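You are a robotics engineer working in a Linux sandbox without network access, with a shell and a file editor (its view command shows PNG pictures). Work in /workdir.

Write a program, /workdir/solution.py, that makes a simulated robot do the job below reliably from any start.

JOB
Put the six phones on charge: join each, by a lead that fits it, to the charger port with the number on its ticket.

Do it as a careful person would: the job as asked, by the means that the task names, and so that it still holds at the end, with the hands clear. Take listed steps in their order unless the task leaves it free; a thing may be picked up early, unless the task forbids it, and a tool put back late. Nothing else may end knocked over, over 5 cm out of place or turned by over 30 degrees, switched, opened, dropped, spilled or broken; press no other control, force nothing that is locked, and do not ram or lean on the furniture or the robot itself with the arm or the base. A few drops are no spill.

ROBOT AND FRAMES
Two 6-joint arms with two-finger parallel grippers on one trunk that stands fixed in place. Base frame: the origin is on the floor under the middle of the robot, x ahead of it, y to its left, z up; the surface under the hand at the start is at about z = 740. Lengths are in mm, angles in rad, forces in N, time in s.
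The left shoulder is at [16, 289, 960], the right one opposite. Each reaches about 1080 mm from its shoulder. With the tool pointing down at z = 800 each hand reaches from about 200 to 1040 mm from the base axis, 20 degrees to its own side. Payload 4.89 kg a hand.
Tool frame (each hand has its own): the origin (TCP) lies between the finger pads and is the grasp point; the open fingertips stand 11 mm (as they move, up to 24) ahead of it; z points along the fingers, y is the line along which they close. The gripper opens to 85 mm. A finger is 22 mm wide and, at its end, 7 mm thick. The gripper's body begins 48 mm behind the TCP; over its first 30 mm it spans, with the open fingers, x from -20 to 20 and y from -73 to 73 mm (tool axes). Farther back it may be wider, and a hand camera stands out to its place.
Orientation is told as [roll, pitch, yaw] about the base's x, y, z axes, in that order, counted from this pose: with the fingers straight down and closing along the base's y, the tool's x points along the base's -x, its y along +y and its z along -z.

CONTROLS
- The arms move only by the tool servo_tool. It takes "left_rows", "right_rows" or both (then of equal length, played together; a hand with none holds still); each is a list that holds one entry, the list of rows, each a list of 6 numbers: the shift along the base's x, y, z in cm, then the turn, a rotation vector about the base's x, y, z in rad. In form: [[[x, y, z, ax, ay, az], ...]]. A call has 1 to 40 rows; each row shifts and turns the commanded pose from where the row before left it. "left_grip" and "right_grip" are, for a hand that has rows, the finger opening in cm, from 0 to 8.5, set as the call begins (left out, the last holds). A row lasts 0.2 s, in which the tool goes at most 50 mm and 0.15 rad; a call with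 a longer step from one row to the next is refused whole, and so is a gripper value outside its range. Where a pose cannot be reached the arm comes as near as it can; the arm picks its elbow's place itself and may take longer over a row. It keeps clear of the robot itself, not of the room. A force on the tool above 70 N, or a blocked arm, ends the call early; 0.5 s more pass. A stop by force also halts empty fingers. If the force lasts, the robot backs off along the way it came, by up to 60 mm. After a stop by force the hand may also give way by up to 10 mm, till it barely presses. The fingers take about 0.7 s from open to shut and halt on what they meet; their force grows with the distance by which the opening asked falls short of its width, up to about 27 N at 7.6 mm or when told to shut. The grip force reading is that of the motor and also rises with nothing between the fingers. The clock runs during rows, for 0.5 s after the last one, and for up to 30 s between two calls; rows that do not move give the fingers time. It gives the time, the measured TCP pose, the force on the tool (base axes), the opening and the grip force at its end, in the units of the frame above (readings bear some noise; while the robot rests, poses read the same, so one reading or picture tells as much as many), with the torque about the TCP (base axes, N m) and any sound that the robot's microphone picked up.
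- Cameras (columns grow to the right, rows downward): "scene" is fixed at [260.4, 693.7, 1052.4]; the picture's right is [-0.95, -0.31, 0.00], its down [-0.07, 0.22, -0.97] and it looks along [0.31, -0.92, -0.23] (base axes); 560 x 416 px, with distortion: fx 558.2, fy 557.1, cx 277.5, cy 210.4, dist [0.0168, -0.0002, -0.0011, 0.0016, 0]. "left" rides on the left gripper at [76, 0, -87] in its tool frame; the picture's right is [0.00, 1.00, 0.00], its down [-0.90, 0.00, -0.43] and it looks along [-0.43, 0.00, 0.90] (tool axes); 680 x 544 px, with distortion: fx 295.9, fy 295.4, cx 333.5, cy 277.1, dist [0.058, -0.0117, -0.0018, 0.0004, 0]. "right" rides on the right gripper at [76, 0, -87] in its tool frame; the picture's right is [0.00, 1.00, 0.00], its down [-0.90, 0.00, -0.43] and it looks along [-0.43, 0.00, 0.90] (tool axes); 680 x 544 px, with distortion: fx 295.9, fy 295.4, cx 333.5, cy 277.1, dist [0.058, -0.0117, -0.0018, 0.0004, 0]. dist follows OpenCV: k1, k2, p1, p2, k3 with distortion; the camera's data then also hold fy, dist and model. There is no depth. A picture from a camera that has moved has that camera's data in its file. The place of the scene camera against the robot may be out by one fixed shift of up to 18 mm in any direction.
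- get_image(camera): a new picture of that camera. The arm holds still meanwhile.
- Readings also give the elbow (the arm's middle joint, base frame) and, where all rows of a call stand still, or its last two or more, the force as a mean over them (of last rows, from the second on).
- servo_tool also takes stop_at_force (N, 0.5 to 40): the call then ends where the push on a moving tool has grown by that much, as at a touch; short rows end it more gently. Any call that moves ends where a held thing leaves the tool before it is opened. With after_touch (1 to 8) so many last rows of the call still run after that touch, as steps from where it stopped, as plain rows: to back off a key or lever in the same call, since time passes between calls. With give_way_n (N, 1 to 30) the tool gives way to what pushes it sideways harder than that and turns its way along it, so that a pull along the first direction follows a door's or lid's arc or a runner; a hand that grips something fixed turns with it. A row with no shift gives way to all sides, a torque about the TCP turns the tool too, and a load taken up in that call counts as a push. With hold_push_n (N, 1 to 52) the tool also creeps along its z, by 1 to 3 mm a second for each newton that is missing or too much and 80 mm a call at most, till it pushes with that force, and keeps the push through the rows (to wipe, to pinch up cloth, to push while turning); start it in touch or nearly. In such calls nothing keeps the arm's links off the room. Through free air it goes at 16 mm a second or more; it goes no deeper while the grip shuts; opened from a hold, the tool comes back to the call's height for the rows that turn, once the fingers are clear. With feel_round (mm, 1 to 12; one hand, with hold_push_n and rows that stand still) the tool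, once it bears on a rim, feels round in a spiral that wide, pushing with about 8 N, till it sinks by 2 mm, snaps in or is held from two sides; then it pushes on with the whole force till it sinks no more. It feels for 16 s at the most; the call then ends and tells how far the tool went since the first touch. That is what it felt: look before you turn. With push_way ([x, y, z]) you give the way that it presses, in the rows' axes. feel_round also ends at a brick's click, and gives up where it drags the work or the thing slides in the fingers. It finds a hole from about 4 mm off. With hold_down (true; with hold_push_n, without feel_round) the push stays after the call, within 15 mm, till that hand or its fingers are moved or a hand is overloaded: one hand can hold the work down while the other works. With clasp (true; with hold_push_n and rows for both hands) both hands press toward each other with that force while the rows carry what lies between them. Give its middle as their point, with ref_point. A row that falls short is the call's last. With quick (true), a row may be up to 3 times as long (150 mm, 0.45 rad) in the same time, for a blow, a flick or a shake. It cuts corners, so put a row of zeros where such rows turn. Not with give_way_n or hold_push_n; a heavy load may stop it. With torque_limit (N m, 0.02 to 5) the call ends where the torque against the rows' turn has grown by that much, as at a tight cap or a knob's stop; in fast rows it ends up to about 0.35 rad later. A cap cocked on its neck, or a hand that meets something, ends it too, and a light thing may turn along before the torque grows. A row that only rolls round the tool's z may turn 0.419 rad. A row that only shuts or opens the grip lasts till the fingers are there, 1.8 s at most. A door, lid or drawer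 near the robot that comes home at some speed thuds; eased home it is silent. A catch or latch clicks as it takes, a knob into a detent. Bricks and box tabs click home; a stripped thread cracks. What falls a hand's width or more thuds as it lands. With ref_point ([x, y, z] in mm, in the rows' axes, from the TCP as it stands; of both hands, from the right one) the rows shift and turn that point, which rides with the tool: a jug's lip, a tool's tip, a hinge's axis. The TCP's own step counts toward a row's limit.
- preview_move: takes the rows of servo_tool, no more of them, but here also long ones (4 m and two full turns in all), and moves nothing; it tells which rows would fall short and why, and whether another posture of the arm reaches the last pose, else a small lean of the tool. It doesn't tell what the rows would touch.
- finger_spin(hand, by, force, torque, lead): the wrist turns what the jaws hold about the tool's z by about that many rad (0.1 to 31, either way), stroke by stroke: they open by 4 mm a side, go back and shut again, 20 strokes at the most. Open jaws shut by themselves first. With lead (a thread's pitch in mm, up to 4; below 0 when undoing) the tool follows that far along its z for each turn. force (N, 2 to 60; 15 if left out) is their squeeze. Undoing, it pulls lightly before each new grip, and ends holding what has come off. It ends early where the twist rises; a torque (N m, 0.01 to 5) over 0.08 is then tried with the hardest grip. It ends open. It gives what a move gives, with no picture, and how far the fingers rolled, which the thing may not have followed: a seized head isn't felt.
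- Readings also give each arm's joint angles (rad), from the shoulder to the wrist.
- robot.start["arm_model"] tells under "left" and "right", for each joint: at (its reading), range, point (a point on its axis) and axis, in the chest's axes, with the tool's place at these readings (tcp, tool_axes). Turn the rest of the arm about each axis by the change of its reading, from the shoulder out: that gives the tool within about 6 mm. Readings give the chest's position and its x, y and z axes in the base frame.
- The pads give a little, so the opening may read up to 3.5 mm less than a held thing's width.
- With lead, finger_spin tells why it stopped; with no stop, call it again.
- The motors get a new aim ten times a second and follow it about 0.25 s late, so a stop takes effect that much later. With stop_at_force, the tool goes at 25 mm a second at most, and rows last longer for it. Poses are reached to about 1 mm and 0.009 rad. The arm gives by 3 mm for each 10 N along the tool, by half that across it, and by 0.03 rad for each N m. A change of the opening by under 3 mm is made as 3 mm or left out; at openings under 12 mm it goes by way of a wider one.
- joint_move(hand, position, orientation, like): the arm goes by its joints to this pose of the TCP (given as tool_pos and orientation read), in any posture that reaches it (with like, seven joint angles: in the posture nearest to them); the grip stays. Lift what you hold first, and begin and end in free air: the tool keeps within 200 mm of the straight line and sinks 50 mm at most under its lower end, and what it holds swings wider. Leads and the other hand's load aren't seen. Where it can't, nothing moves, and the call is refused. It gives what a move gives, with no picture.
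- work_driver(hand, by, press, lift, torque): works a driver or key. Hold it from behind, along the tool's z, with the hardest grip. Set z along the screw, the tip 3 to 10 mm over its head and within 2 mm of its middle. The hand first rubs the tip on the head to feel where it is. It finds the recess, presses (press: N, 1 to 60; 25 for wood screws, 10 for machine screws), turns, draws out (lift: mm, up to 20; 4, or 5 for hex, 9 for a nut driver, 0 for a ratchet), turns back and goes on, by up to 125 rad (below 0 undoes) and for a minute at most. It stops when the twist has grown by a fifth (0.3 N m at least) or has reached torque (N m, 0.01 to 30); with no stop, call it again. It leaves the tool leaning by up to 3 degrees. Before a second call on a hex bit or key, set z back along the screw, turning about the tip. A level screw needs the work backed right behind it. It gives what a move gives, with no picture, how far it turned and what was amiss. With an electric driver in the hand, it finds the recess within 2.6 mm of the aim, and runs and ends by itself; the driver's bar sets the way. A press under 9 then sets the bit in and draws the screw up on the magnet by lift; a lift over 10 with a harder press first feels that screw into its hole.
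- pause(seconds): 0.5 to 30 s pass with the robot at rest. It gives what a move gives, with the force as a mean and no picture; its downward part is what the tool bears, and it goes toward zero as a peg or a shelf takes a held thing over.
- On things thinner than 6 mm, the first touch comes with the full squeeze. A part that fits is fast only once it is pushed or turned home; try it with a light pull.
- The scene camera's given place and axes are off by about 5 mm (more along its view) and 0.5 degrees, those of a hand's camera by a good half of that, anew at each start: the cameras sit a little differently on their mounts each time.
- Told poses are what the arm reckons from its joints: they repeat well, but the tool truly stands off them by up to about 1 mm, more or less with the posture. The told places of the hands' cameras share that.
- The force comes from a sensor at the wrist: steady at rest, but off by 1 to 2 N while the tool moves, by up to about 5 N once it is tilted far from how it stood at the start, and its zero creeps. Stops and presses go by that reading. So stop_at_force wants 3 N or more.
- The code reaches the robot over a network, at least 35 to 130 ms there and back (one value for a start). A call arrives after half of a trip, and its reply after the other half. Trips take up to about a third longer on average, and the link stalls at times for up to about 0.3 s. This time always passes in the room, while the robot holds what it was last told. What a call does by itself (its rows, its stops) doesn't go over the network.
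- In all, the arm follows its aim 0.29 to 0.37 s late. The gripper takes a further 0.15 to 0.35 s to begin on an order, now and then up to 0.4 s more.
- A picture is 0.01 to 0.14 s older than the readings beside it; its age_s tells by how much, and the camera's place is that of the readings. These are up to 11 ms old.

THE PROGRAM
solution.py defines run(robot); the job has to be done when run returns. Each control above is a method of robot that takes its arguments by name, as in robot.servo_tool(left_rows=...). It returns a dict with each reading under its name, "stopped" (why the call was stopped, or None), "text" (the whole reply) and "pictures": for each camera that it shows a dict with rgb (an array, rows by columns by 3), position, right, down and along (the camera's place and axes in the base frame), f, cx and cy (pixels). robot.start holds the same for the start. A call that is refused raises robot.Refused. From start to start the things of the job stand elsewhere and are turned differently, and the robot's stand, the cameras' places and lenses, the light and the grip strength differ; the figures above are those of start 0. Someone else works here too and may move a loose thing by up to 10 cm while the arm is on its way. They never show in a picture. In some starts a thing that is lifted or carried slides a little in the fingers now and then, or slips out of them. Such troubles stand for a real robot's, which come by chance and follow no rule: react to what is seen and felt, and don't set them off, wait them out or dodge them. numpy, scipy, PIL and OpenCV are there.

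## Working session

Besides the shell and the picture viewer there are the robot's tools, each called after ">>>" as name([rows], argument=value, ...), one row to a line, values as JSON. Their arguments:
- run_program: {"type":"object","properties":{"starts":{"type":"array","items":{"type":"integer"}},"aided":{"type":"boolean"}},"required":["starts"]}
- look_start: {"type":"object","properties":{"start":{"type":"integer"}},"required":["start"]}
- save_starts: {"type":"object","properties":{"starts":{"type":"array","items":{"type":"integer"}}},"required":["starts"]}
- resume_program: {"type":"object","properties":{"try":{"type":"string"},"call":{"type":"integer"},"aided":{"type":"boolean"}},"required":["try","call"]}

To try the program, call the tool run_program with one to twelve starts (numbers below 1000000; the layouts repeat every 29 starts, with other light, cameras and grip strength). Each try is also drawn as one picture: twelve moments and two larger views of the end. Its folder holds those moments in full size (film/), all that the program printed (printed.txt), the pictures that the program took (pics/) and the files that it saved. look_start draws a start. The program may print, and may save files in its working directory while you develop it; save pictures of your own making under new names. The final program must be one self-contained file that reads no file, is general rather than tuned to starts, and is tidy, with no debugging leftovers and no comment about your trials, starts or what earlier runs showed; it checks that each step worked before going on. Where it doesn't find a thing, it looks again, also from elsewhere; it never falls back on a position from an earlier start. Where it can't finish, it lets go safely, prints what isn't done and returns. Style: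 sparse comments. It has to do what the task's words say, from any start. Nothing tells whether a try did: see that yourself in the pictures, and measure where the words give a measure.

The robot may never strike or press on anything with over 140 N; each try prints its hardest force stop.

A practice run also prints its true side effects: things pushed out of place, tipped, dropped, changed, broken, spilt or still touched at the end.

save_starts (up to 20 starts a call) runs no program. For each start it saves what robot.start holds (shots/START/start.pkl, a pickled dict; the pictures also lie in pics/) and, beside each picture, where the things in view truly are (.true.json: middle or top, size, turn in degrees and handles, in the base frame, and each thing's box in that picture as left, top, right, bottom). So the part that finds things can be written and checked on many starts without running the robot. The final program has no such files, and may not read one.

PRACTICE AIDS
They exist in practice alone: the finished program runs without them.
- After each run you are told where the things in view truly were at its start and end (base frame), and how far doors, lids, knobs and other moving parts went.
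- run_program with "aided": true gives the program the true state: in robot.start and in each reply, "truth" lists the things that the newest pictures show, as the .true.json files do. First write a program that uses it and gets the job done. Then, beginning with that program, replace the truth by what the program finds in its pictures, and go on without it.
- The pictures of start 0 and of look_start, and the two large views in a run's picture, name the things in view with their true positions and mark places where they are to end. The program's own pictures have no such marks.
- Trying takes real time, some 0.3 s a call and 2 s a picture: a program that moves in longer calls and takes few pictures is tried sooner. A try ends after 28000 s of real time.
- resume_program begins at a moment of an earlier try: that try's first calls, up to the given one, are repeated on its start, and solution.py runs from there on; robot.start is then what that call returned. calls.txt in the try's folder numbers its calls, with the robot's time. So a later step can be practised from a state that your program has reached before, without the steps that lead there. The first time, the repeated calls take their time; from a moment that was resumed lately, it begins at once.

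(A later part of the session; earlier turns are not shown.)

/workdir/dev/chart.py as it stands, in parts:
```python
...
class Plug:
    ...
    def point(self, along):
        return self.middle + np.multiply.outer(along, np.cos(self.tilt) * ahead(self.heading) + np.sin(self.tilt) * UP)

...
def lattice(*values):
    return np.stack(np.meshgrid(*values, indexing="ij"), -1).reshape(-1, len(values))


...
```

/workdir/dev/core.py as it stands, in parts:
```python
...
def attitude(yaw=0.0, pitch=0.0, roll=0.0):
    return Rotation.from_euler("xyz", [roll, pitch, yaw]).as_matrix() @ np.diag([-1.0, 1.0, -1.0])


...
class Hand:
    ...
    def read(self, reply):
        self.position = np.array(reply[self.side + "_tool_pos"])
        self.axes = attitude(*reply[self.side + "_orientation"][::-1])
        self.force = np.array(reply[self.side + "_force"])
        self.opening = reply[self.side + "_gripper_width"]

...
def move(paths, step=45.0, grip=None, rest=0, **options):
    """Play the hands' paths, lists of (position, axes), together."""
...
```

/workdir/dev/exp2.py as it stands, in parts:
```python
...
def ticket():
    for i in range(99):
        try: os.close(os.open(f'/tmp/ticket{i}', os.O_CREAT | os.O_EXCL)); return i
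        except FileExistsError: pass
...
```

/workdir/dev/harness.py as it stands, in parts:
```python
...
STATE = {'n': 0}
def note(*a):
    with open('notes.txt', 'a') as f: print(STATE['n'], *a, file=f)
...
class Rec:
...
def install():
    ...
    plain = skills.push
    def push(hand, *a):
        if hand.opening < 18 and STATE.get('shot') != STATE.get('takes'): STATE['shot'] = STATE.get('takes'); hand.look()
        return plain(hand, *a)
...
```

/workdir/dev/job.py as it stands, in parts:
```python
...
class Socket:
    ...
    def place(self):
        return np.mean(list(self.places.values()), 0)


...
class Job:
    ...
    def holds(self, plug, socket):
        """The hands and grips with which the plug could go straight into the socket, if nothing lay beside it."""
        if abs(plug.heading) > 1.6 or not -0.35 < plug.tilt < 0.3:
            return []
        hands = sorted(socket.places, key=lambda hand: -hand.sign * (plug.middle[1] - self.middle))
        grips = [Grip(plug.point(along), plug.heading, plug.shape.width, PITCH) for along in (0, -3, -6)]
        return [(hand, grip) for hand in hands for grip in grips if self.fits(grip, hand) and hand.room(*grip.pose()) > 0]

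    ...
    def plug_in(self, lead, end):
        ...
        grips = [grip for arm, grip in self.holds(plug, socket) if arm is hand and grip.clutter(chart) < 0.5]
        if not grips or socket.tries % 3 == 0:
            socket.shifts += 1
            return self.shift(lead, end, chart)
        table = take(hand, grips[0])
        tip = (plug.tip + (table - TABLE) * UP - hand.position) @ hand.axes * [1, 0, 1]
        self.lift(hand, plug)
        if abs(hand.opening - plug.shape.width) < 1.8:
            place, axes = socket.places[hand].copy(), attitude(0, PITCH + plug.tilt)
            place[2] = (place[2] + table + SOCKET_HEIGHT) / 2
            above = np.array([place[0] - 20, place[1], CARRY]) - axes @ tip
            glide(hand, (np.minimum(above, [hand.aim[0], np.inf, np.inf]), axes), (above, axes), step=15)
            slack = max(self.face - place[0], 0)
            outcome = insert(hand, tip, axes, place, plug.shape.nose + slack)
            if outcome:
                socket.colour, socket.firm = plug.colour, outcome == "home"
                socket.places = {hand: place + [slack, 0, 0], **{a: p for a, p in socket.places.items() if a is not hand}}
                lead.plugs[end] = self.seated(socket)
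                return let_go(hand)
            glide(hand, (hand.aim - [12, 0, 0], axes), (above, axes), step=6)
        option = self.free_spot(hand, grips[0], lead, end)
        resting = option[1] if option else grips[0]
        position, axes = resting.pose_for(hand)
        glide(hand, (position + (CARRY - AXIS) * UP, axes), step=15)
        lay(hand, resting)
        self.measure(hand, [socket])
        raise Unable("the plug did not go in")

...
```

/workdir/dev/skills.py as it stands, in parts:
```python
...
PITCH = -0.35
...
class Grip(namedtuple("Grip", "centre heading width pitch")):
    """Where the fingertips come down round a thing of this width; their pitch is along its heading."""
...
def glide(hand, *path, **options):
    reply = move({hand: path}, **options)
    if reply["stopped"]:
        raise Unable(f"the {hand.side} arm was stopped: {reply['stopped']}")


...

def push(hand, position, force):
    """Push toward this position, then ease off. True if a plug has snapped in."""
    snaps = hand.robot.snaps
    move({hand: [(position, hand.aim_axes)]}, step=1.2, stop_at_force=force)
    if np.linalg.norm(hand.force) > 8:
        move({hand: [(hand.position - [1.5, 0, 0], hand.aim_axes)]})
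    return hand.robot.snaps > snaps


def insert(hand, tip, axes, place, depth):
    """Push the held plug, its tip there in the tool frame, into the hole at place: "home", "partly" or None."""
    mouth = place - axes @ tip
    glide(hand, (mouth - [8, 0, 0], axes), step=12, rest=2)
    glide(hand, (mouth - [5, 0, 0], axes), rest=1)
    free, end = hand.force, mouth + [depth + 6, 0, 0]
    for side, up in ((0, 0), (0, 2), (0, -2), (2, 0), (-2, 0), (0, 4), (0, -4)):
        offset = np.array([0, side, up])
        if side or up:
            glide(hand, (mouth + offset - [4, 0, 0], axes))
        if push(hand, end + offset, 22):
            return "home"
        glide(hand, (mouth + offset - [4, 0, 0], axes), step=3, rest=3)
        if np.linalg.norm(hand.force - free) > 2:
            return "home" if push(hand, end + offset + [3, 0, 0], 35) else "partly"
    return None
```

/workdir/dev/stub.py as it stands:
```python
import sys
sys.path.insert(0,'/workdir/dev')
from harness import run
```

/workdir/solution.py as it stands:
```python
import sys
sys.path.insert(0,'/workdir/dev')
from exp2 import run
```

```bash
cd /workdir/dev; cp stub.py ../solution.py; for s in 82 111 53; do grep TRIAL ../runs/021_start$s/notes.txt | sed -E 's/^[0-9]+ TRIAL //; s/plain //; s/ +/ /g; s/\[ /[/g; s/yaw -90.0 //; s/, /,/g; s/F\[[^]]*\]//g' | cut -c1-110; done
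```

```text
wide rel [7.2 0.6 -22.6] tilt 90
(0,0,0,0) [9.9 -0.1 0.9]  SNAP | rel [6.6 0.7 -23.4] tilt 90
(0,1,0,0) [9.8 0. -0.1]  SNAP | rel [7.4 0.6 -23.1] tilt 90
(0,-1,0,0) [0.7 -0.1 -0.9]  | rel [7.1 1.3 -23.2] tilt 90
(0,1.6,0,0) [9.9 0. -0.4]  SNAP | rel [7.4 0.9 -23. ] tilt 89
(0,-1.6,0,0) [0.6 0.1 -0.6]  | rel [7.6 0.9 -22.7] tilt 89
(1.6,0,0,0) [10. -0.8 1.1]  SNAP | rel [6.7 1.3 -23. ] yaw -91.0 tilt 89
(0,0,3,0) [9.6 0.2 0.7]  SNAP | rel [7.1 1. -23. ] tilt 89
(0,0,-3,0) [9.7 -0.1 1.2]  SNAP | rel [7.3 1.5 -22.7] tilt 90
(0,0,0,4) [2.8 -0.1 1. ]  | rel [7.1 0.9 -22.8] tilt 90
(0,0,0,-4) [3. -0. 0.7]  | rel [7.3 0.6 -23.1] tilt 90
(0,0,5,0) [5.6 0.2 0.5]  | rel [6.8 1.5 -22.9] tilt 90
(0,0,-5,0) [4.9 0.1 0.5]  | rel [6.9 1.1 -23.2] tilt 91
(0,0,0,8) [2.4 -0. 0.6]  | rel [7.6 0.7 -23.2] tilt 91
(0,0,0,-8) [2.7 0.1 0.7]  | rel [6.7 1.1 -23.3] tilt 90
(0,0,8,0) [4.6 -0.1 0.1]  | rel [6.9 0.9 -23.4] tilt 90
(0,0,-8,0) [2.4 0.5 0.6]  | rel [7.5 0.7 -23.1] tilt 91
(0,0,0,12) [1.7 -0.5 0.6]  | rel [7.7 0.6 -23. ] tilt 91
(0,0,12,0) [3. 0. 0.3]  | rel [6.7 1.3 -23.2] tilt 91
(0,0,-12,0) [2.3 -0.1 0.6]  | rel [6.8 0.9 -23.2] tilt 91
(0,2.4,0,0) [9.9 0. -1.2]  SNAP | rel [6.7 0.3 -23. ] tilt 89
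(0,-2.4,0,0) [0.5 -0.5 -0.4]  | rel [6.7 0.6 -23.2] tilt 89
flat rel [6.8 0.2 -24.5] tilt 90
(0,0,0,0) [7.7 -0.6 0.6]  SNAP | rel [6.6 0.4 -24.6] tilt 90
(0,1,0,0) [7.6 -0. -0.2]  | rel [6.3 0.8 -24.8] tilt 90
(0,-1,0,0) [7.4 -0.2 0.4]  | rel [5.9 0.3 -23.9] tilt 91
(0,1.6,0,0) [8. -0.7 -1.5]  | rel [5.6 -0.1 -23.9] tilt 91
(0,-1.6,0,0) [7.4 -0.3 1.1]  | rel [5.8 0.3 -23.8] tilt 91
(1.6,0,0,0) [7.7 -0.4 0.1]  | rel [6.1 -0.4 -23.9] tilt 92
(0,0,3,0) [7.8 -0.7 -0.4]  | rel [6.5 -0.2 -24.3] tilt 92
(0,0,-3,0) [7.8 -0.1 -0.2]  | rel [6. 0.3 -24.3] tilt 91
(0,0,0,4) [7.8 -0.5 -0.4]  | rel [6. 0.6 -24.7] tilt 91
(0,0,0,-4) [8. -0.1 -0.3]  | rel [6.3 0.8 -24.7] tilt 91
(0,0,5,0) [7.7 -0.2 -0.6]  | rel [6.9 0.2 -23.9] tilt 92
(0,0,-5,0) [7.7 -0.5 0.1]  | rel [6. 0.2 -24.6] tilt 92
(0,0,0,8) [7.6 -0.8 -0.5]  | rel [5.8 0.2 -23.8] tilt 91
(0,0,0,-8) [8. -0. -0.]  | rel [5.9 -0.3 -24.6] tilt 92
(0,0,8,0) [7.7 -0.3 -0.7]  | rel [6.5 -0.1 -24.2] tilt 92
(0,0,-8,0) [7.5 -0.5 0.1]  | rel [6.3 -0.4 -23.9] tilt 91
(0,0,0,12) [7.7 -0.8 0.3]  | rel [6.8 0.7 -24.5] tilt 91
(0,0,12,0) [7.5 0.3 -1. ]  | rel [6.4 0.2 -24.1] tilt 91
(0,0,-12,0) [6.8 -0.3 0.4]  | rel [6.7 0.3 -24.2] tilt 91
(0,2.4,0,0) [7.8 -0. -2. ]  | rel [6.2 0.1 -24.1] tilt 92
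(0,-2.4,0,0) [7.8 -0.1 1.5]  | rel [6.7 0. -24.3] tilt 93
round rel [10.4 -0.4 -23.4] tilt 90
(0,0,0,0) [14.2 -0.2 0.4]  SNAP | rel [10.2 0.3 -23.1] tilt 90
(0,1,0,0) [14.6 0.2 -0.6]  | rel [10.7 -0.4 -22.8] tilt 90
(0,-1,0,0) [14.5 -0.4 1.3]  | rel [10.4 -0.4 -23.1] tilt 90
(0,1.6,0,0) [14.6 -0. -1.5]  | rel [10.2 -0.5 -23.1] tilt 90
(0,-1.6,0,0) [14.3 0.2 1.1]  | rel [10. 0.1 -22.7] tilt 91
(1.6,0,0,0) [14.5 -0.6 -0.1]  | rel [9.9 -0.3 -23. ] tilt 91
(0,0,3,0) [14.5 -0.3 -0.4]  | rel [10. -0.1 -23. ] tilt 91
(0,0,-3,0) [14.2 -0. -0.2]  | rel [10.3 -0.1 -22.2] tilt 91
(0,0,0,4) [14.7 -0.4 -0. ]  | rel [10.6 -0.3 -22.7] tilt 91
(0,0,0,-4) [14.5 0.3 -0.2]  | rel [10.5 0.2 -23.2] tilt 91
(0,0,5,0) [14.6 -0.1 -0.5]  | rel [9.5 -0.1 -22.6] tilt 91
(0,0,-5,0) [14.4 -0. -0.4]  | rel [9.8 0.3 -22.8] tilt 91
(0,0,0,8) [14.6 -0.7 -0.1]  | rel [10.6 0. -22.9] tilt 91
(0,0,0,-8) [14.6 0. 0.1]  | rel [9.9 -0.4 -23.1] tilt 91
(0,0,8,0) [14.2 0.1 -0.8]  | rel [9.7 -0.3 -23.3] tilt 92
(0,0,-8,0) [14.6 0.2 -0.9]  | rel [10.2 -0.6 -23.3] tilt 92
(0,0,0,12) [14.6 -0.4 -0.5]  | rel [10.3 -0.5 -22.7] tilt 92
(0,0,12,0) [13.6 0.2 -0.7]  | rel [10.1 -0.5 -22.9] tilt 93
(0,0,-12,0) [20.8 0.1 0.6]  | rel [11.1 0.1 -22.8] tilt 94
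(0,2.4,0,0) [14.3 -0.4 -1.8]  | rel [10.3 0. -22.5] tilt 93
(0,-2.4,0,0) [14.3 0.1 0.5]  | rel [10.5 -0.6 -22.9] tilt 94
```

```bash
cd /workdir/dev; for s in 27 24 56 140 85; do grep TRIAL ../runs/021_start$s/notes.txt | sed -E 's/^[0-9]+ TRIAL //; s/ +/ /g; s/\[ /[/g; s/yaw -90.0 //; s/, /,/g; s/F\[[^]]*\]//g' | cut -c1-160; done
```

```text
wide rel [7.9 0.4 -23.7] tilt 90
12 (0,0,5,0) 0.5 r0.06: [3.8 0. -0.6]  r0.12: [4.1 0.3 -2.6]  r0.18: [7.1 1.2 -2.9]  SNAP | rel [7. 0. -22.1] tilt 93
12 (0,0,-5,0) 2.8 r0.06: [3.6 0.1 -1.7]  r0.12: [4.6 0.3 -2.4]  r0.18: [4.6 0.8 -3.2]  | rel [6. -0.2 -23. ] tilt 97
12 (0,0,0,8) 1.6 r0.06: [1.2 -0.2 -1. ]  r0.12: [2.6 0.3 -3.1]  r0.18: [2.9 1.3 -2.7]  | rel [6.2 0. -23. ] yaw -91.0 tilt 96
12 (0,1,8,0) 1.2 r0.06: [0.6 -0.3 0.9]  r0.12: [0.2 -0. 0.2]  r0.18: [-0.7 0.3 0.8]  | rel [6. 0.4 -23.4] tilt 96
12 (0,-1,-8,0) 3.9 r0.06: [3.7 0.2 -2. ]  r0.12: [3.8 0.7 -2.4]  r0.18: [4. 0.8 -3.8]  | rel [5.4 0.3 -22.5] yaw -89.0 tilt 99
12 (0,0,6,6) 1.2 r0.06: [0.9 -0.1 -1.1]  r0.12: [2.6 0.9 -4.2]  r0.18: [3. 1.4 -3.7]  | rel [5.3 0.4 -23.3] tilt 97
12 (0,0,0,-12) 2.0 r0.06: [3.2 -0.3 -3.1]  r0.12: [3.1 -0.5 -3.1]  r0.18: [5.7 -0.2 -3.7]  | rel [4.7 0.9 -24.8] yaw -88.0 tilt 95
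12 (0,1.6,0,0) 2.9 r0.06: [5.1 -0.5 0.4]  r0.12: [5.6 0.5 0.4]  r0.18: [4.8 0.8 -0.3]  | rel [4.7 0. -24.7] tilt 92
12 (0,0,12,0) 5.2 r0.06: [5.7 0.1 -0.7]  r0.12: [6.5 0.6 -1.6]  r0.18: [5.1 1.1 -2.7]  | rel [2.3 0.3 -25. ] yaw -89.0 tilt 93
12 (0,0,-12,0) 5.5 r0.06: [6.4 -0.4 0.4]  r0.12: [6.6 0. 0. ]  r0.18: [6.8 1.2 -0.8]  | rel [2.8 0. -23.8] tilt 95
wide rel [7.3 -0.3 -22.5] tilt 90
20 (0,0,5,0) 2.0 r0.06: [8.8 -0.1 -0.7]  SNAP | rel [6.9 -0.2 -22.6] tilt 91
20 (0,0,-5,0) 2.0 r0.06: [9.1 -0.4 -0.3]  SNAP | rel [7.3 -0.4 -21.9] tilt 91
20 (0,0,0,8) 2.0 r0.06: [3.1 0.1 -1.2]  r0.12: [6. 0.7 -2.2]  r0.18: [7.8 2. -3.5]  | rel [2.7 0.1 -23.5] yaw -92.0 tilt 99
20 (0,1,8,0) 4.2 r0.06: [4.5 -0.1 -0.9]  r0.12: [4.6 -0.5 -1.9]  r0.18: [6.7 1.2 -2.8]  | rel [-0.9 0. -23.8] tilt 98
20 (0,-1,-8,0) 8.4 r0.06: [10.6 -0.1 -2.7]  r0.12: [10.2 -0.2 -3.9]  r0.18: [8.9 0.4 -3.6]  | rel [-1.3 -0.2 -23.9] tilt 105
20 (0,0,6,6) 9.0 r0.06: [8.8 -0.3 -2.7]  r0.12: [9.1 -0.2 -4.3]  r0.18: [7.7 0.1 -3.1]  | rel [-2.7 -0.3 -23.7] tilt 107
20 (0,0,0,-12) 10.5 r0.06: [10.2 -0.1 -0.8]  r0.12: [9.4 -0.4 -1.6]  r0.18: [7.6 0.1 -1.9]  | rel [-2.7 0.4 -24.5] tilt 107
20 (0,1.6,0,0) 10.6 r0.06: [10.3 -0.3 0.1]  r0.12: [9.6 -0.1 -0.6]  r0.18: [8.4 0.1 -0.7]  | rel [-2.7 -0.2 -24.7] tilt 108
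20 (0,0,12,0) 9.6 r0.06: [8.9 -0.6 -2.3]  r0.12: [8.1 -0. -2.2]  r0.18: [5.5 2.2 -2.6]  | rel [-2.8 0.6 -24.5] tilt 107
20 (0,0,-12,0) 11.3 r0.06: [11.3 0.2 -1.8]  r0.12: [10.5 0.3 -3.2]  r0.18: [9. 0.6 -2.9]  | rel [-2.5 -0.2 -24.4] tilt 107
flat rel [6.6 0. -23. ] tilt 90
12 (0,0,5,0) 2.1 r0.06: [3.3 0.1 -0.2]  r0.12: [4.9 -0.1 -0.7]  r0.18: [5.7 0.9 -0.6]  SNAP | rel [5.6 0.2 -22.5] tilt 92
12 (0,0,-5,0) 6.3 r0.06: [7.6 0.4 -1.2]  r0.12: [7.3 0.5 -1.2]  r0.18: [6.4 0.6 -0.8]  | rel [6. 0.1 -22.7] tilt 92
12 (0,0,0,8) 6.9 r0.06: [7.5 -0.1 -1.6]  r0.12: [7.1 0.3 -1.4]  r0.18: [6.3 0.8 -0.8]  | rel [6. 0.3 -22.5] yaw -91.0 tilt 92
12 (0,1,8,0) 6.5 r0.06: [7.1 0.4 -0.1]  r0.12: [6.5 0.1 0.9]  r0.18: [5.7 0.6 0.9]  | rel [6.5 0.5 -22.6] tilt 92
12 (0,-1,-8,0) 6.1 r0.06: [7.2 0.3 -0.7]  r0.12: [6.8 0.2 -1. ]  r0.18: [6.2 0.7 -1. ]  | rel [6.6 0.3 -22.3] tilt 92
12 (0,0,6,6) 6.2 r0.06: [6.9 -0.4 -0.8]  r0.12: [7. -0.1 -1.3]  r0.18: [5.6 0.7 -0.8]  | rel [5.7 -0.4 -23. ] tilt 92
12 (0,0,0,-12) 5.4 r0.06: [7.3 -0.2 -0.3]  r0.12: [7.4 0. -0.6]  r0.18: [6.4 0.3 -0.9]  | rel [6. -0.1 -23. ] yaw -89.0 tilt 92
12 (0,1.6,0,0) 6.7 r0.06: [7.6 -0.4 -0. ]  r0.12: [7.1 -0.5 0.4]  r0.18: [6.6 0.6 0.8]  | rel [5.7 0.5 -22.8] tilt 91
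12 (0,0,12,0) 6.7 r0.06: [6.8 -0.2 -0.6]  r0.12: [6.2 -0.1 -0.8]  r0.18: [5.1 0.5 -0.2]  | rel [5.8 0.1 -23. ] tilt 92
12 (0,0,-12,0) 5.2 r0.06: [6.9 -0.3 -0.4]  r0.12: [6.7 0. -0.4]  r0.18: [6. 0.6 -0.3]  | rel [5.9 -0.1 -22.6] tilt 91
flat rel [7. -0.6 -23.5] tilt 90
20 (0,0,5,0) 1.5 r0.06: [7.1 -0.7 -1.2]  SNAP | rel [6.4 -0.5 -23.8] tilt 90
20 (0,0,-5,0) 7.1 r0.06: [7.4 -0.1 -0.6]  r0.12: [7.1 -0.2 -0.8]  r0.18: [6.1 -0.1 -0.8]  | rel [6.1 0.2 -23.6] tilt 90
20 (0,0,0,8) 6.5 r0.06: [7.4 -0.7 -0.8]  r0.12: [7.3 -0.4 -1.2]  r0.18: [6.5 0.3 -1.2]  | rel [6.9 -0.9 -23.6] yaw -91.0 tilt 91
20 (0,1,8,0) 6.1 r0.06: [7. -0.5 -0.4]  r0.12: [6.8 -0.3 -0.8]  r0.18: [5.8 -0.2 0.4]  | rel [6.6 -0.7 -23.9] tilt 91
20 (0,-1,-8,0) 5.4 r0.06: [7.7 -1. -0.2]  r0.12: [7.6 -0.4 -0.6]  r0.18: [6.9 -0. -1.1]  | rel [6.2 -0.2 -24.1] tilt 92
20 (0,0,6,6) 7.0 r0.06: [7.4 -0.7 -1.4]  r0.12: [7.3 -0.6 -1.2]  r0.18: [6.5 0.2 -1. ]  | rel [6. -0.9 -23.7] yaw -91.0 tilt 90
20 (0,0,0,-12) 5.8 r0.06: [8.2 -0.3 -1.5]  r0.12: [7.9 -0.2 -1.9]  r0.18: [7.2 0.2 -2.3]  | rel [6.1 -0.3 -22.9] yaw -89.0 tilt 93
20 (0,1.6,0,0) 6.7 r0.06: [8.4 -0.8 -1.6]  r0.12: [8. -0.5 -1.1]  r0.18: [7.5 0.5 0.4]  | rel [5.2 0. -23.3] tilt 91
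20 (0,0,12,0) 7.8 r0.06: [7.6 -0.4 -2.2]  r0.12: [7.4 -0.4 -1.1]  r0.18: [7.1 0.2 -1.1]  | rel [5.2 -0.6 -24.3] tilt 89
20 (0,0,-12,0) 6.0 r0.06: [8.9 -0.7 0.9]  r0.12: [9. -0.6 0.4]  r0.18: [8.4 0.5 0.6]  | rel [4.7 -0.2 -24.3] tilt 88
round rel [10.1 0.6 -23.5] tilt 90
12 (0,0,5,0) 5.3 r0.06: [9.2 0.4 -0.7]  r0.12: [10. 0.4 0.6]  r0.18: [11.3 1.8 -1.9]  | rel [12.2 0.3 -24.1] yaw -89.0 tilt 96
12 (0,0,-5,0) 20.0 r0.06: [46.2 0.4 0.9]  r0.12: [58.7 0.5 1.9]  r0.18: [69.6 0.9 2. ]  | rel [10.3 0.2 -20.5] yaw -91.0 tilt 100
12 (0,0,0,8) 17.2 r0.06: [26.3 0.6 2.9]  r0.12: [36.3 1.1 2.7]  r0.18: [47. 1.5 2.5]  | rel [10.3 0.3 -20.8] tilt 104
12 (0,1,8,0) 20.0 r0.06: [52.9 0.2 3.5]  r0.12: [62.1 0.9 4.6]  r0.18: [68.6 1.4 5. ]  | rel [10.6 0. -19.7] tilt 106
12 (0,-1,-8,0) 21.3 r0.06: [51. 0.2 -0.8]  r0.12: [60.7 1.3 2.4]  r0.18: [66.7 2.3 2.1]  | rel [9.7 -0.2 -17.3] tilt 100
12 (0,0,6,6) 20.2 r0.06: [65.5 -0.6 1.7]  r0.12: [74.4 0.4 4. ]  r0.18: [78.5 1.1 3.8]  | rel [9.2 0.5 -16.8] tilt 103
12 (0,0,0,-12) 20.5 r0.06: [74.1 0.2 -0.4]  r0.12: [110.7 1.6 -0. ]  r0.18: [120.3 0.8 1.3]  | rel [9.1 0.1 -17.4] tilt 103
12 (0,1.6,0,0) 20.9 r0.06: [72.5 -0. 1.9]  r0.12: [117.6 0.6 1.4]  r0.18: [122.3 0.7 1.5]  | rel [9.6 0.1 -17.4] tilt 103
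12 (0,0,12,0) 19.0 r0.06: [74.7 0.3 0.1]  r0.12: [112.5 0.4 0.6]  r0.18: [120.7 0.2 -0.3]  | rel [9.9 0.1 -17.5] tilt 103
12 (0,0,-12,0) 20.3 r0.06: [51.7 -0.5 0.1]  r0.12: [64.2 -0.7 -0.3]  r0.18: [80.5 -0.8 -0.3]  | rel [9.3 0.2 -16.8] tilt 97
```

```bash
cd /workdir/dev; cp skills.py skills_v1.py; python - <<'E'
s=open('skills.py').read()
i=s.index('def push(')
s=s[:i]+'''def push(hand, position, force):
    """Push toward this position, then ease off. True if a plug has snapped in."""
    snaps = hand.robot.snaps
    move({hand: [(position, hand.aim_axes)]}, step=1.2, stop_at_force=force)
    if np.linalg.norm(hand.force) > 8:
        move({hand: [(hand.position - [1.5, 0, 0], hand.aim_axes)]})
    return hand.robot.snaps > snaps


def probe(hand, tip, axes, place, depth):
    """One straight push of the held plug at place. Gives "home", "partly" or None, and where its tip got to."""
    mouth = place - axes @ tip
    glide(hand, (mouth - [5, 0, 0], axes), step=3, rest=1)
    free = hand.force
    if push(hand, mouth + [depth + 6, 0, 0], 22):
        return "home", None
    reached = hand.position + hand.axes @ tip
    glide(hand, (mouth - [5, 0, 0], axes), step=3, rest=3)
    if np.linalg.norm(hand.force - free) > 2:
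        return "home" if push(hand, mouth + [depth + 9, 0, 0], 35) else "partly", None
    return None, reached


def insert(hand, tip, axes, place, depth):
    """Plug in what is held, its tip there in the tool frame: feel for the hole, then for the angle that doesn't jam."""
    glide(hand, (place - axes @ tip - [8, 0, 0], axes), step=12, rest=2)
    stops = []
    for side, up in ((0, 0), (0, 2), (0, -2), (2, 0), (-2, 0), (0, 4), (0, -4), (0, 6), (0, -6)):
        outcome, reached = probe(hand, tip, axes, place + [0, side, up], depth)
        if outcome:
            return outcome
        stops.append(reached)
        if np.ptp(stops, axis=0)[0] > 1.3:
            break
    deepest, best = max(stops, key=lambda stop: stop[0]), np.zeros(2)
    untried = list(lattice([0, 1, -1, 2, -2], [0, 1, -1, 2, -2, 3, -3])[1:])
    for _ in range(20 if np.ptp(stops, axis=0)[0] > 0.8 else 0):
        untried.sort(key=lambda steps: np.linalg.norm(steps - best) + 0.1 * np.linalg.norm(steps))
        steps = untried.pop(0)
        turned = attitude(0, *steps * [0.1, 0.06]) @ attitude() @ axes
        outcome, reached = probe(hand, tip, turned, np.r_[place[0], deepest[1:]], depth)
        if outcome:
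            return outcome
        if reached[0] > deepest[0] + 0.5:
            deepest, best = reached, steps
    return None
'''
open('skills.py','w').write(s)
from sub import sub
E
cat sub.py
python - <<'E'
import sys; sys.path.insert(0,'/workdir/dev')
s=open('/workdir/dev/job.py').read()
def rep(a,b):
    global s
    assert s.count(a)==1,a
    s=s.replace(a,b)
rep('''not -0.35 < plug.tilt < 0.3:''','''not -0.6 < plug.tilt < 0.3:''')
rep('''        grips = [Grip(plug.point(along), plug.heading, plug.shape.width, PITCH) for along in (0, -3, -6)]
''','''        pitch = PITCH + max(0, -0.15 - plug.tilt)
        grips = [Grip(plug.point(along), plug.heading, plug.shape.width, pitch) for along in (0, -3, -6)]
''')
rep('''attitude(0, PITCH + plug.tilt)''','''attitude(0, grips[0].pitch + plug.tilt)''')
rep('''glide(hand, (hand.aim - [12, 0, 0], axes), (above, axes), step=6)''','''glide(hand, (hand.aim - [12, 0, 0], hand.aim_axes), (above, axes), step=6)''')
open('/workdir/dev/job.py','w').write(s)
E
cat > exp3.py <<'E'
"""Dev: insertion with injected errors"""
import os, numpy as np, harness, job, skills, core
from harness import note, STATE, Rec
from job import *
from exp2 import ticket, Done
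def run(robot):
    rng = np.random.default_rng(ticket()); harness.install(); plain = job.insert; probing = skills.probe; log = []; count = [0]
    def probe(hand, tip, axes, place, depth):
        o, r = probing(hand, tip, axes, place, depth)
        e = np.degrees(Rotation.from_matrix(axes @ STATE['axes'].T).as_rotvec()); d = place - STATE['place']
        log.append(f"({d[1]:.1f},{d[2]:.1f},p{e[1]:.0f},r{e[0]:.0f})" + (o or f'{r[0]-place[0]:.1f}')); return o, r
    def insert(hand, tip, axes, place, depth):
        e = rng.uniform(-1, 1, 4) * [1, 3, 0.17, 0.12]; STATE['axes'], STATE['place'] = axes, place; log.clear()
        out = plain(hand, tip, attitude(0, e[2], e[3]) @ attitude() @ axes, place + [0, e[0], e[1]], depth)
        note('INJ', round(hand.opening), out, len(log), *log); count[0] += 1
        return out
    skills.probe, job.insert = probe, insert
    stepping = job.Job.step
    def step(self, idle):
        if count[0] >= 6: raise Done
        return stepping(self, idle)
    job.Job.step = step
    try: job.run(Rec(robot))
    except Done: pass
E
rm -f /tmp/ticket*; printf "import sys\nsys.path.insert(0,'/workdir/dev')\nfrom exp3 import run\n" > ../solution.py; python -c "import exp3"
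```

```text
def sub(path, old, new):
    s=open(path).read(); assert s.count(old)==1,(path,old[:60],s.count(old)); open(path,'w').write(s.replace(old,new))
```

>>> run_program(starts=[24,27,22,53,56,85], aided=true)

```text
start 24: the program ran to its end; ended at 531 s after 295 calls; force stops 0; side effects: none; picture: runs/022_start24/film.png
truly, at the start (base frame, mm): white charging lead middle [518.0, 218.0, 742.0]; wide plug middle [599.0, 155.0, 744.0], turned -113.0 degrees; small flat plug middle [619.0, 203.0, 744.0], turned -113.0 degrees; black charging lead middle [569.0, 76.0, 742.0]; wide plug middle [672.0, 73.0, 744.0], turned -78.0 degrees; round pin plug middle [664.0, 124.0, 744.0], turned -78.0 degrees; white charging lead middle [510.0, -62.0, 742.0]; wide plug middle [607.0, -97.0, 744.0], turned -96.0 degrees; small flat plug middle [611.0, -46.0, 744.0], turned -96.0 degrees; white charging lead middle [597.0, -178.0, 742.0]; wide plug middle [700.0, -174.0, 744.0], turned -103.0 degrees; small flat plug middle [687.0, -225.0, 744.0], turned -103.0 degrees; black charging lead middle [592.0, -294.0, 742.0]; wide plug middle [693.0, -313.0, 744.0], turned -116.0 degrees; round pin plug middle [672.0, -361.0, 744.0], turned -116.0 degrees; white charging lead middle [443.0, -382.0, 742.0]
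truly, at the end (base frame, mm): white charging lead middle [518.0, 218.0, 742.0]; wide plug middle [599.0, 155.0, 744.0], turned -113.0 degrees; small flat plug middle [619.0, 203.0, 744.0], turned -113.0 degrees; black charging lead middle [569.0, 76.0, 742.0]; wide plug middle [672.0, 73.0, 744.0], turned -78.0 degrees; round pin plug middle [664.0, 124.0, 744.0], turned -78.0 degrees; white charging lead middle [616.0, -7.0, 757.0]; wide plug middle [715.0, -45.0, 772.0], turned -90.0 degrees; small flat plug middle [713.0, 28.0, 772.0], turned -90.0 degrees; white charging lead middle [622.0, -186.0, 756.0]; wide plug middle [715.0, -105.0, 772.0], turned -89.0 degrees; small flat plug middle [714.0, -267.0, 772.0], turned -91.0 degrees; black charging lead middle [621.0, -272.0, 756.0]; wide plug middle [715.0, -195.0, 771.0], turned -90.0 degrees; round pin plug middle [717.0, -349.0, 772.0], turned -91.0 degrees; white charging lead middle [443.0, -382.0, 742.0]

start 27: the program ran to its end; ended at 496 s after 289 calls; force stops 0; side effects: none; picture: runs/022_start27/film.png
truly, at the start (base frame, mm): white charging lead middle [515.0, 264.0, 742.0]; wide plug middle [602.0, 208.0, 744.0], turned -108.0 degrees; small flat plug middle [617.0, 257.0, 744.0], turned -108.0 degrees; black charging lead middle [473.0, 160.0, 742.0]; wide plug middle [564.0, 111.0, 744.0], turned -104.0 degrees; round pin plug middle [579.0, 160.0, 744.0], turned -104.0 degrees; white charging lead middle [481.0, 39.0, 742.0]; wide plug middle [555.0, -33.0, 744.0], turned -120.0 degrees; small flat plug middle [580.0, 13.0, 744.0], turned -120.0 degrees; white charging lead middle [554.0, -107.0, 742.0]; wide plug middle [654.0, -129.0, 744.0],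 turned -117.0 degrees; small flat plug middle [629.0, -175.0, 744.0], turned -117.0 degrees; black charging lead middle [477.0, -260.0, 742.0]; wide plug middle [579.0, -249.0, 744.0], turned -98.0 degrees; round pin plug middle [573.0, -301.0, 744.0], turned -98.0 degrees; white charging lead middle [515.0, -367.0, 742.0]
truly, at the end (base frame, mm): white charging lead middle [515.0, 264.0, 742.0]; wide plug middle [602.0, 208.0, 744.0], turned -108.0 degrees; small flat plug middle [617.0, 257.0, 744.0], turned -108.0 degrees; black charging lead middle [473.0, 160.0, 742.0]; wide plug middle [564.0, 111.0, 744.0], turned -104.0 degrees; round pin plug middle [579.0, 160.0, 744.0], turned -104.0 degrees; white charging lead middle [566.0, 44.0, 757.0]; wide plug middle [665.0, 5.0, 772.0], turned -90.0 degrees; small flat plug middle [663.0, 77.0, 772.0], turned -90.0 degrees; white charging lead middle [572.0, -136.0, 756.0]; wide plug middle [665.0, -55.0, 772.0], turned -90.0 degrees; small flat plug middle [663.0, -218.0, 772.0], turned -90.0 degrees; black charging lead middle [571.0, -223.0, 756.0]; wide plug middle [665.0, -145.0, 771.0], turned -90.0 degrees; round pin plug middle [668.0, -299.0, 772.0], turned -90.0 degrees; white charging lead middle [515.0, -367.0, 742.0]

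start 22: the program ran to its end; ended at 485 s after 290 calls; force stops 0; side effects: none; picture: runs/022_start22/film.png
truly, at the start (base frame, mm): white charging lead middle [683.0, 164.0, 744.0]; wide plug middle [782.0, 171.0, 747.0], turned -69.0 degrees; small flat plug middle [770.0, 225.0, 744.0], turned -69.0 degrees; black charging lead middle [745.0, 142.0, 742.0]; wide plug middle [831.0, 83.0, 744.0], turned -111.0 degrees; round pin plug middle [848.0, 131.0, 744.0], turned -110.0 degrees; white charging lead middle [739.0, -11.0, 742.0]; wide plug middle [814.0, -82.0, 744.0], turned -119.0 degrees; small flat plug middle [838.0, -35.0, 744.0], turned -119.0 degrees; white charging lead middle [748.0, -154.0, 742.0]; wide plug middle [847.0, -179.0, 744.0], turned -119.0 degrees; small flat plug middle [820.0, -224.0, 744.0], turned -119.0 degrees; black charging lead middle [718.0, -273.0, 742.0]; wide plug middle [816.0, -302.0, 744.0], turned -121.0 degrees; round pin plug middle [791.0, -348.0, 744.0], turned -121.0 degrees; white charging lead middle [746.0, -474.0, 742.0]
truly, at the end (base frame, mm): white charging lead middle [683.0, 164.0, 744.0]; wide plug middle [782.0, 171.0, 747.0], turned -69.0 degrees; small flat plug middle [770.0, 225.0, 744.0], turned -69.0 degrees; black charging lead middle [745.0, 142.0, 742.0]; wide plug middle [831.0, 83.0, 744.0], turned -111.0 degrees; round pin plug middle [848.0, 131.0, 744.0], turned -110.0 degrees; white charging lead middle [767.0, -6.0, 757.0]; wide plug middle [865.0, -45.0, 772.0], turned -90.0 degrees; small flat plug middle [864.0, 28.0, 772.0], turned -90.0 degrees; white charging lead middle [772.0, -186.0, 755.0]; wide plug middle [865.0, -105.0, 772.0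], turned -90.0 degrees; small flat plug middle [864.0, -267.0, 771.0], turned -90.0 degrees; black charging lead middle [746.0, -338.0, 750.0]; wide plug middle [818.0, -307.0, 744.0], turned -96.0 degrees; round pin plug middle [868.0, -349.0, 772.0], turned -90.0 degrees; white charging lead middle [719.0, -425.0, 742.0]

start 53: the program ran to its end; ended at 476 s after 283 calls; force stops 0; side effects: none; picture: runs/022_start53/film.png
truly, at the start (base frame, mm): white charging lead middle [518.0, 219.0, 742.0]; wide plug middle [599.0, 155.0, 744.0], turned -113.0 degrees; small flat plug middle [619.0, 203.0, 744.0], turned -113.0 degrees; black charging lead middle [569.0, 77.0, 742.0]; wide plug middle [672.0, 73.0, 744.0], turned -78.0 degrees; round pin plug middle [663.0, 124.0, 744.0], turned -78.0 degrees; white charging lead middle [510.0, -62.0, 742.0]; wide plug middle [607.0, -97.0, 744.0], turned -95.0 degrees; small flat plug middle [611.0, -45.0, 744.0], turned -95.0 degrees; white charging lead middle [597.0, -177.0, 742.0]; wide plug middle [700.0, -174.0, 744.0], turned -103.0 degrees; small flat plug middle [687.0, -224.0, 744.0], turned -103.0 degrees; black charging lead middle [592.0, -293.0, 742.0]; wide plug middle [693.0, -313.0, 744.0], turned -116.0 degrees; round pin plug middle [673.0, -361.0, 744.0], turned -116.0 degrees; white charging lead middle [443.0, -381.0, 742.0]
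truly, at the end (base frame, mm): white charging lead middle [518.0, 219.0, 742.0]; wide plug middle [599.0, 155.0, 744.0], turned -113.0 degrees; small flat plug middle [619.0, 203.0, 744.0], turned -113.0 degrees; black charging lead middle [569.0, 77.0, 742.0]; wide plug middle [672.0, 73.0, 744.0], turned -78.0 degrees; round pin plug middle [663.0, 124.0, 744.0], turned -78.0 degrees; white charging lead middle [616.0, -6.0, 757.0]; wide plug middle [715.0, -45.0, 772.0], turned -90.0 degrees; small flat plug middle [713.0, 29.0, 772.0], turned -90.0 degrees; white charging lead middle [622.0, -186.0, 756.0]; wide plug middle [715.0, -105.0, 772.0], turned -90.0 degrees; small flat plug middle [714.0, -268.0, 772.0], turned -90.0 degrees; black charging lead middle [621.0, -272.0, 757.0]; wide plug middle [715.0, -195.0, 772.0], turned -90.0 degrees; round pin plug middle [718.0, -349.0, 772.0], turned -91.0 degrees; white charging lead middle [443.0, -381.0, 742.0]

start 56: the program ran to its end; ended at 538 s after 311 calls; force stops 0; side effects: none; picture: runs/022_start56/film.png
truly, at the start (base frame, mm): white charging lead middle [515.0, 264.0, 742.0]; wide plug middle [602.0, 208.0, 744.0], turned -108.0 degrees; small flat plug middle [617.0, 257.0, 744.0], turned -108.0 degrees; black charging lead middle [473.0, 160.0, 742.0]; wide plug middle [564.0, 111.0, 744.0], turned -104.0 degrees; round pin plug middle [579.0, 160.0, 744.0], turned -104.0 degrees; white charging lead middle [481.0, 39.0, 742.0]; wide plug middle [555.0, -33.0, 744.0], turned -120.0 degrees; small flat plug middle [580.0, 13.0, 744.0], turned -120.0 degrees; white charging lead middle [554.0, -107.0, 742.0]; wide plug middle [654.0, -129.0, 744.0],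 turned -117.0 degrees; small flat plug middle [629.0, -175.0, 744.0], turned -117.0 degrees; black charging lead middle [477.0, -260.0, 742.0]; wide plug middle [579.0, -249.0, 744.0], turned -98.0 degrees; round pin plug middle [573.0, -301.0, 744.0], turned -98.0 degrees; white charging lead middle [515.0, -367.0, 742.0]
truly, at the end (base frame, mm): white charging lead middle [515.0, 264.0, 742.0]; wide plug middle [602.0, 208.0, 744.0], turned -108.0 degrees; small flat plug middle [617.0, 257.0, 744.0], turned -108.0 degrees; black charging lead middle [473.0, 160.0, 742.0]; wide plug middle [564.0, 111.0, 744.0], turned -105.0 degrees; round pin plug middle [579.0, 160.0, 744.0], turned -104.0 degrees; white charging lead middle [567.0, 44.0, 757.0]; wide plug middle [665.0, 5.0, 772.0], turned -90.0 degrees; small flat plug middle [664.0, 78.0, 771.0], turned -90.0 degrees; white charging lead middle [571.0, -134.0, 756.0]; wide plug middle [665.0, -55.0, 772.0], turned -90.0 degrees; small flat plug middle [662.0, -216.0, 772.0], turned -95.0 degrees; black charging lead middle [543.0, -311.0, 752.0]; wide plug middle [595.0, -242.0, 744.0], turned -65.0 degrees; round pin plug middle [667.0, -300.0, 772.0], turned -90.0 degrees; white charging lead middle [515.0, -367.0, 742.0]

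start 85: the program ran to its end; ended at 522 s after 309 calls; force stops 0; side effects: none; picture: runs/022_start85/film.png
truly, at the start (base frame, mm): white charging lead middle [515.0, 264.0, 742.0]; wide plug middle [602.0, 208.0, 744.0], turned -108.0 degrees; small flat plug middle [617.0, 257.0, 744.0], turned -108.0 degrees; black charging lead middle [473.0, 160.0, 742.0]; wide plug middle [564.0, 111.0, 744.0], turned -104.0 degrees; round pin plug middle [579.0, 160.0, 744.0], turned -104.0 degrees; white charging lead middle [481.0, 39.0, 742.0]; wide plug middle [555.0, -33.0, 744.0], turned -120.0 degrees; small flat plug middle [580.0, 13.0, 744.0], turned -120.0 degrees; white charging lead middle [554.0, -107.0, 742.0]; wide plug middle [654.0, -129.0, 744.0], turned -117.0 degrees; small flat plug middle [629.0, -175.0, 744.0], turned -117.0 degrees; black charging lead middle [477.0, -260.0, 742.0]; wide plug middle [579.0, -249.0, 744.0], turned -98.0 degrees; round pin plug middle [573.0, -301.0, 744.0], turned -98.0 degrees; white charging lead middle [515.0, -367.0, 742.0]
truly, at the end (base frame, mm): white charging lead middle [515.0, 264.0, 742.0]; wide plug middle [602.0, 208.0, 744.0], turned -108.0 degrees; small flat plug middle [617.0, 257.0, 744.0], turned -108.0 degrees; black charging lead middle [473.0, 160.0, 742.0]; wide plug middle [564.0, 111.0, 744.0], turned -104.0 degrees; round pin plug middle [579.0, 160.0, 744.0], turned -104.0 degrees; white charging lead middle [566.0, 43.0, 758.0]; wide plug middle [665.0, 5.0, 773.0], turned -90.0 degrees; small flat plug middle [663.0, 79.0, 771.0], turned -89.0 degrees; white charging lead middle [572.0, -137.0, 755.0]; wide plug middle [665.0, -54.0, 772.0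], turned -90.0 degrees; small flat plug middle [664.0, -218.0, 772.0], turned -91.0 degrees; black charging lead middle [543.0, -308.0, 751.0]; wide plug middle [597.0, -241.0, 744.0], turned -67.0 degrees; round pin plug middle [667.0, -300.0, 772.0], turned -90.0 degrees; white charging lead middle [515.0, -367.0, 742.0]
```

```bash
cd /workdir/dev; cp stub.py ../solution.py; for s in 24 27 22 53 56 85; do echo "== $s"; grep "INJ\|press" ../runs/022_start$s/notes.txt | sed -E 's/^[0-9]+ INJ //; s/-0\.0/0/g; s/p-0,/p0,/g; s/r-0\)/r0)/g' | cut -c1-420; done
```

```text
== 24
12 home 6 (0.9,0.1,p9,r-6)2.5 (0.9,2.1,p9,r-6)2.8 (0.9,-1.9,p9,r-6)0.8 (0.7,1.0,p9,r-2)3.4 (0.1,0.8,p15,r-2)3.4 (0.1,0.8,p4,r-2)home
16 home 6 (0.2,-0.7,p6,r-4)0.9 (0.2,1.3,p6,r-4)0.8 (0.2,-2.7,p6,r-4)-1.1 (-0.2,0.2,p6,r-1)3.8 (-0.4,0.2,p12,r-1)1.5 (-0.4,0.2,p0,r-1)home
12 home 3 (0.7,0.3,p8,r0)4.5 (0.7,2.3,p8,r0)4.7 (0.7,-1.7,p8,r0)home
16 home 16 (-0.1,1.7,p9,r-2)2.2 (-0.1,3.7,p9,r-2)2.5 (-0.1,-0.3,p9,r-2)0.8 (0.0,1.9,p9,r2)2.6 (0.0,1.9,p9,r-5)2.2 (0.0,1.9,p15,r-2)2.5 (0.0,1.9,p4,r-2)2.7 (0.0,1.9,p15,r2)2.6 (0.0,1.9,p15,r-5)2.1 (0.0,1.9,p4,r2)2.7 (0.0,1.9,p4,r-5)2.5 (0.0,1.9,p9,r5)2.3 (0.0,1.9,p9,r-9)2.2 (0.0,1.9,p21,r-2)2.6 (0.0,1.9,p-2,r-2)4.8 (0.4,2.3,p-2,r2)home
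9 home 3 (0.9,2.6,p-6,r1)8.0 (0.9,4.6,p-6,r1)9.0 (0.9,0.6,p-6,r1)home
16 home 6 (0.4,2.7,p3,r-5)0.0 (0.4,4.7,p3,r-5)0.3 (0.4,0.7,p3,r-5)2.1 (0.2,-0.1,p3,r-2)4.5 (0.3,-0.3,p9,r-2)2.4 (0.3,-0.3,p-3,r-2)home
== 27
12 home 6 (-0.8,-1.6,p6,r1)1.1 (-0.8,0.4,p6,r1)3.6 (-0.3,0.1,p6,r5)3.3 (-0.3,0.1,p6,r-2)3.7 (-0.3,0.1,p12,r1)3.3 (-0.3,0.1,p0,r1)home
16 home 3 (-0.8,-0.4,p0,r-5)0.9 (-0.8,1.6,p0,r-5)3.2 (0.1,0.2,p0,r-1)home
12 home 2 (0.5,-2.3,p-2,r0)0.3 (0.5,-0.3,p-2,r0)home
16 home 10 (-0.1,0.5,p5,r6)1.4 (-0.1,2.5,p5,r6)-0.6 (0.2,-0.4,p5,r10)1.0 (0.2,-0.4,p5,r3)1.9 (0.2,-0.4,p10,r6)0.9 (0.2,-0.4,p-1,r6)2.0 (0.1,-0.4,p-1,r10)1.5 (0.1,-0.4,p-1,r3)2.6 (0.1,-0.4,p-7,r3)1.9 (0.1,-0.4,p-1,r-1)home
9 home 7 (-0.4,0.9,p4,r-3)7.0 (-0.4,2.9,p4,r-3)-0.5 (0.3,-0.6,p4,r1)6.8 (0.3,-0.6,p4,r-6)6.9 (0.3,-0.6,p10,r-3)6.2 (0.3,-0.6,p-2,r-3)8.8 (0.2,-1.0,p-2,r1)home
16 home 10 (-1.0,2.8,p-4,r-3)0.2 (-1.0,4.8,p-4,r-3)0.2 (-1.0,0.8,p-4,r-3)0.3 (1.0,2.8,p-4,r-3)0.5 (-3.0,2.8,p-4,r-3)0.2 (-1.0,6.8,p-4,r-3)0.2 (-1.0,-1.2,p-4,r-3)1.1 (-1.0,8.8,p-4,r-3)0.1 (-1.0,-3.2,p-4,r-3)0.0 (-0.9,-0.6,p-4,r1)home
== 22
12 home 5 (-0.5,-1.2,p6,r-6)2.9 (-0.5,0.8,p6,r-6)0.7 (-0.2,-1.0,p6,r-2)4.0 (-0.2,-1.0,p12,r-2)2.9 (-0.2,-1.0,p0,r-2)home
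16 home 8 (0.2,1.4,p-6,r-6)1.2 (0.2,3.4,p-6,r-6)-0.7 (0.0,0.3,p-6,r-3)1.6 (0.0,0.3,p-6,r-10)0.9 (0.0,0.3,p0,r-6)1.5 (0.0,0.3,p-12,r-6)0.8 (0.0,0.3,p0,r-3)2.2 (0.1,0.2,p0,r1)home
12 partly 3 (-0.5,0.9,p1,r-5)4.4 (-0.5,2.9,p1,r-5)6.5 (-0.3,4.2,p1,r-1)partly
16 home 1 (-0.1,1.0,p-2,r2)home
13 home 3 (0.9,1.1,p-2,r-4)2.7 (0.9,3.1,p-2,r-4)2.6 (0.9,-0.9,p-2,r-4)home
9 partly 1 (-0.3,0.1,p8,r4)partly
290 press [round r[ 877.4 -349.4  772.3]] black True
== 53
12 home 1 (0.6,1.8,p0,r-3)home
16 home 6 (-0.9,-0.7,p-2,r-6)-1.4 (-0.9,1.3,p-2,r-6)0.7 (-0.1,0.5,p-2,r-3)1.4 (0.2,0.3,p4,r-3)1.0 (0.2,0.3,p-8,r-3)0.7 (0.2,0.3,p-2,r1)home
12 home 4 (-0.9,3.0,p3,r-4)0.4 (-0.9,5.0,p3,r-4)0.6 (-0.9,1.0,p3,r-4)3.2 (-0.1,0.2,p3,r0)home
16 home 11 (-0.1,2.8,p8,r5)-1.1 (-0.1,4.8,p8,r5)-1.2 (-0.1,0.8,p8,r5)0.4 (0.0,0.0,p8,r8)0.4 (0.0,0.0,p8,r1)0.7 (0.0,0.0,p13,r5)0.3 (0.0,0.0,p2,r5)0.7 (0.0,0.0,p13,r8)-0.1 (0.0,0.0,p13,r1)0.7 (0.0,0.0,p2,r8)0.5 (0.0,0.0,p2,r1)home
9 home 3 (-0.2,0,p3,r-6)9.1 (-0.2,2.0,p3,r-6)8.8 (-0.2,-2.0,p3,r-6)home
16 home 11 (0.1,-1.4,p7,r-6)2.0 (0.1,0.6,p7,r-6)2.0 (0.1,-3.4,p7,r-6)0.2 (0.1,0.0,p7,r-3)2.3 (0.1,0.0,p7,r-9)1.7 (0.1,0.0,p13,r-6)1.5 (0.1,0.0,p2,r-6)2.4 (0.1,0.0,p13,r-3)1.6 (0.1,0.0,p13,r-9)1.0 (0.1,0.0,p2,r-3)3.2 (-0.1,-0.2,p2,r1)home
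== 56
12 home 9 (0.3,-1.4,p-9,r-7)2.3 (0.3,0.6,p-9,r-7)2.5 (0.3,-3.4,p-9,r-7)0.6 (0.4,-0.7,p-9,r-3)3.0 (0.4,-0.7,p-9,r-10)1.8 (0.4,-0.7,p-3,r-7)2.8 (0.4,-0.7,p-15,r-7)1.9 (0.4,-0.7,p-3,r-3)3.3 (0.1,-1.5,p-3,r0)home
16 home 7 (0.6,2.5,p2,r3)1.3 (0.6,4.5,p2,r3)1.5 (0.6,0.5,p2,r3)-0.2 (0.4,2.5,p2,r7)1.6 (0.4,2.5,p2,r0)3.7 (0.2,2.3,p8,r0)2.0 (0.2,2.3,p-4,r0)home
12 home 6 (0.1,2.6,p6,r-7)1.8 (0.1,4.6,p6,r-7)-0.1 (0.3,1.2,p6,r-3)2.4 (0.5,0.9,p12,r-3)1.9 (0.5,0.9,p0,r-3)2.4 (0.5,0.9,p6,r0)home
16 partly 2 (0.7,-2.8,p4,r-4)-0.7 (0.7,-0.8,p4,r-4)partly
16 home 14 (0.7,0.2,p-4,r-1)2.8 (0.7,2.2,p-4,r-1)2.7 (0.7,-1.8,p-4,r-1)0.7 (0.3,-1.2,p-4,r2)0.5 (0.3,-1.2,p-4,r-4)0.6 (0.3,-1.2,p2,r-1)0.8 (0.3,-1.2,p-10,r-1)0.5 (0.3,-1.2,p2,r2)1.0 (0.3,-1.2,p2,r-4)2.8 (0.3,-1.2,p-10,r2)3.1 (0.3,-1.2,p-10,r-5)2.7 (0.3,-1.2,p-4,r6)2.8 (0.3,-1.2,p-4,r-8)2.6 (0.3,-1.2,p8,r-1)home
9 home 4 (-0.9,-2.3,p3,r2)1.1 (-0.9,-0.3,p3,r2)8.2 (-0.3,0.5,p3,r5)7.9 (-0.3,0.5,p3,r-1)home
== 85
12 home 7 (0.0,2.7,p-7,r6)2.0 (0.0,4.7,p-7,r6)0.3 (-0.2,0.7,p-7,r10)1.2 (-0.2,0.7,p-7,r3)2.6 (0.6,0.5,p-1,r3)2.9 (0.6,0.5,p-13,r3)2.5 (0.6,0.5,p-7,r-1)home
16 None 23 (-0.4,-0.5,p6,r-1)0.8 (-0.4,1.5,p6,r-1)0.8 (-0.4,-2.5,p6,r-1)-1.1 (0,0.7,p6,r2)1.2 (0,0.7,p6,r-5)0.9 (0,0.7,p12,r-1)1.0 (0,0.7,p1,r-1)3.6 (0.2,0.6,p1,r2)3.4 (0.2,0.6,p1,r-5)1.2 (0.2,0.6,p-5,r-1)1.1 (0.2,0.6,p-5,r2)1.6 (0.2,0.6,p-5,r-5)1.0 (0.2,0.6,p1,r6)1.3 (0.2,0.6,p1,r-8)1.0 (0.2,0.6,p12,r2)0.7 (0.2,0.6,p12,r-5)0.5 (0.2,0.6,p6,r6)1.0 (0.2,0.6,p6,r-8)0.6 (0.2,0.6,p-5,r6)0.9 (0.2,0.6,p-5,r-8)0.9 (0.2,0.6,p
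16 home 2 (0.1,-2.8,p5,r1)-1.1 (0.1,-0.8,p5,r1)home
12 home 3 (-0.3,1.7,p-4,r-1)0.9 (-0.3,3.7,p-4,r-1)1.2 (-0.3,-0.3,p-4,r-1)home
16 home 5 (-0.7,-0.6,p-6,r-3)0.7 (-0.7,1.4,p-6,r-3)0.8 (-0.7,-2.6,p-6,r-3)-0.7 (0.2,-0.2,p-6,r0)2.6 (0.7,-1.0,p0,r0)home
9 home 1 (0.5,-1.3,p0,r7)home
```

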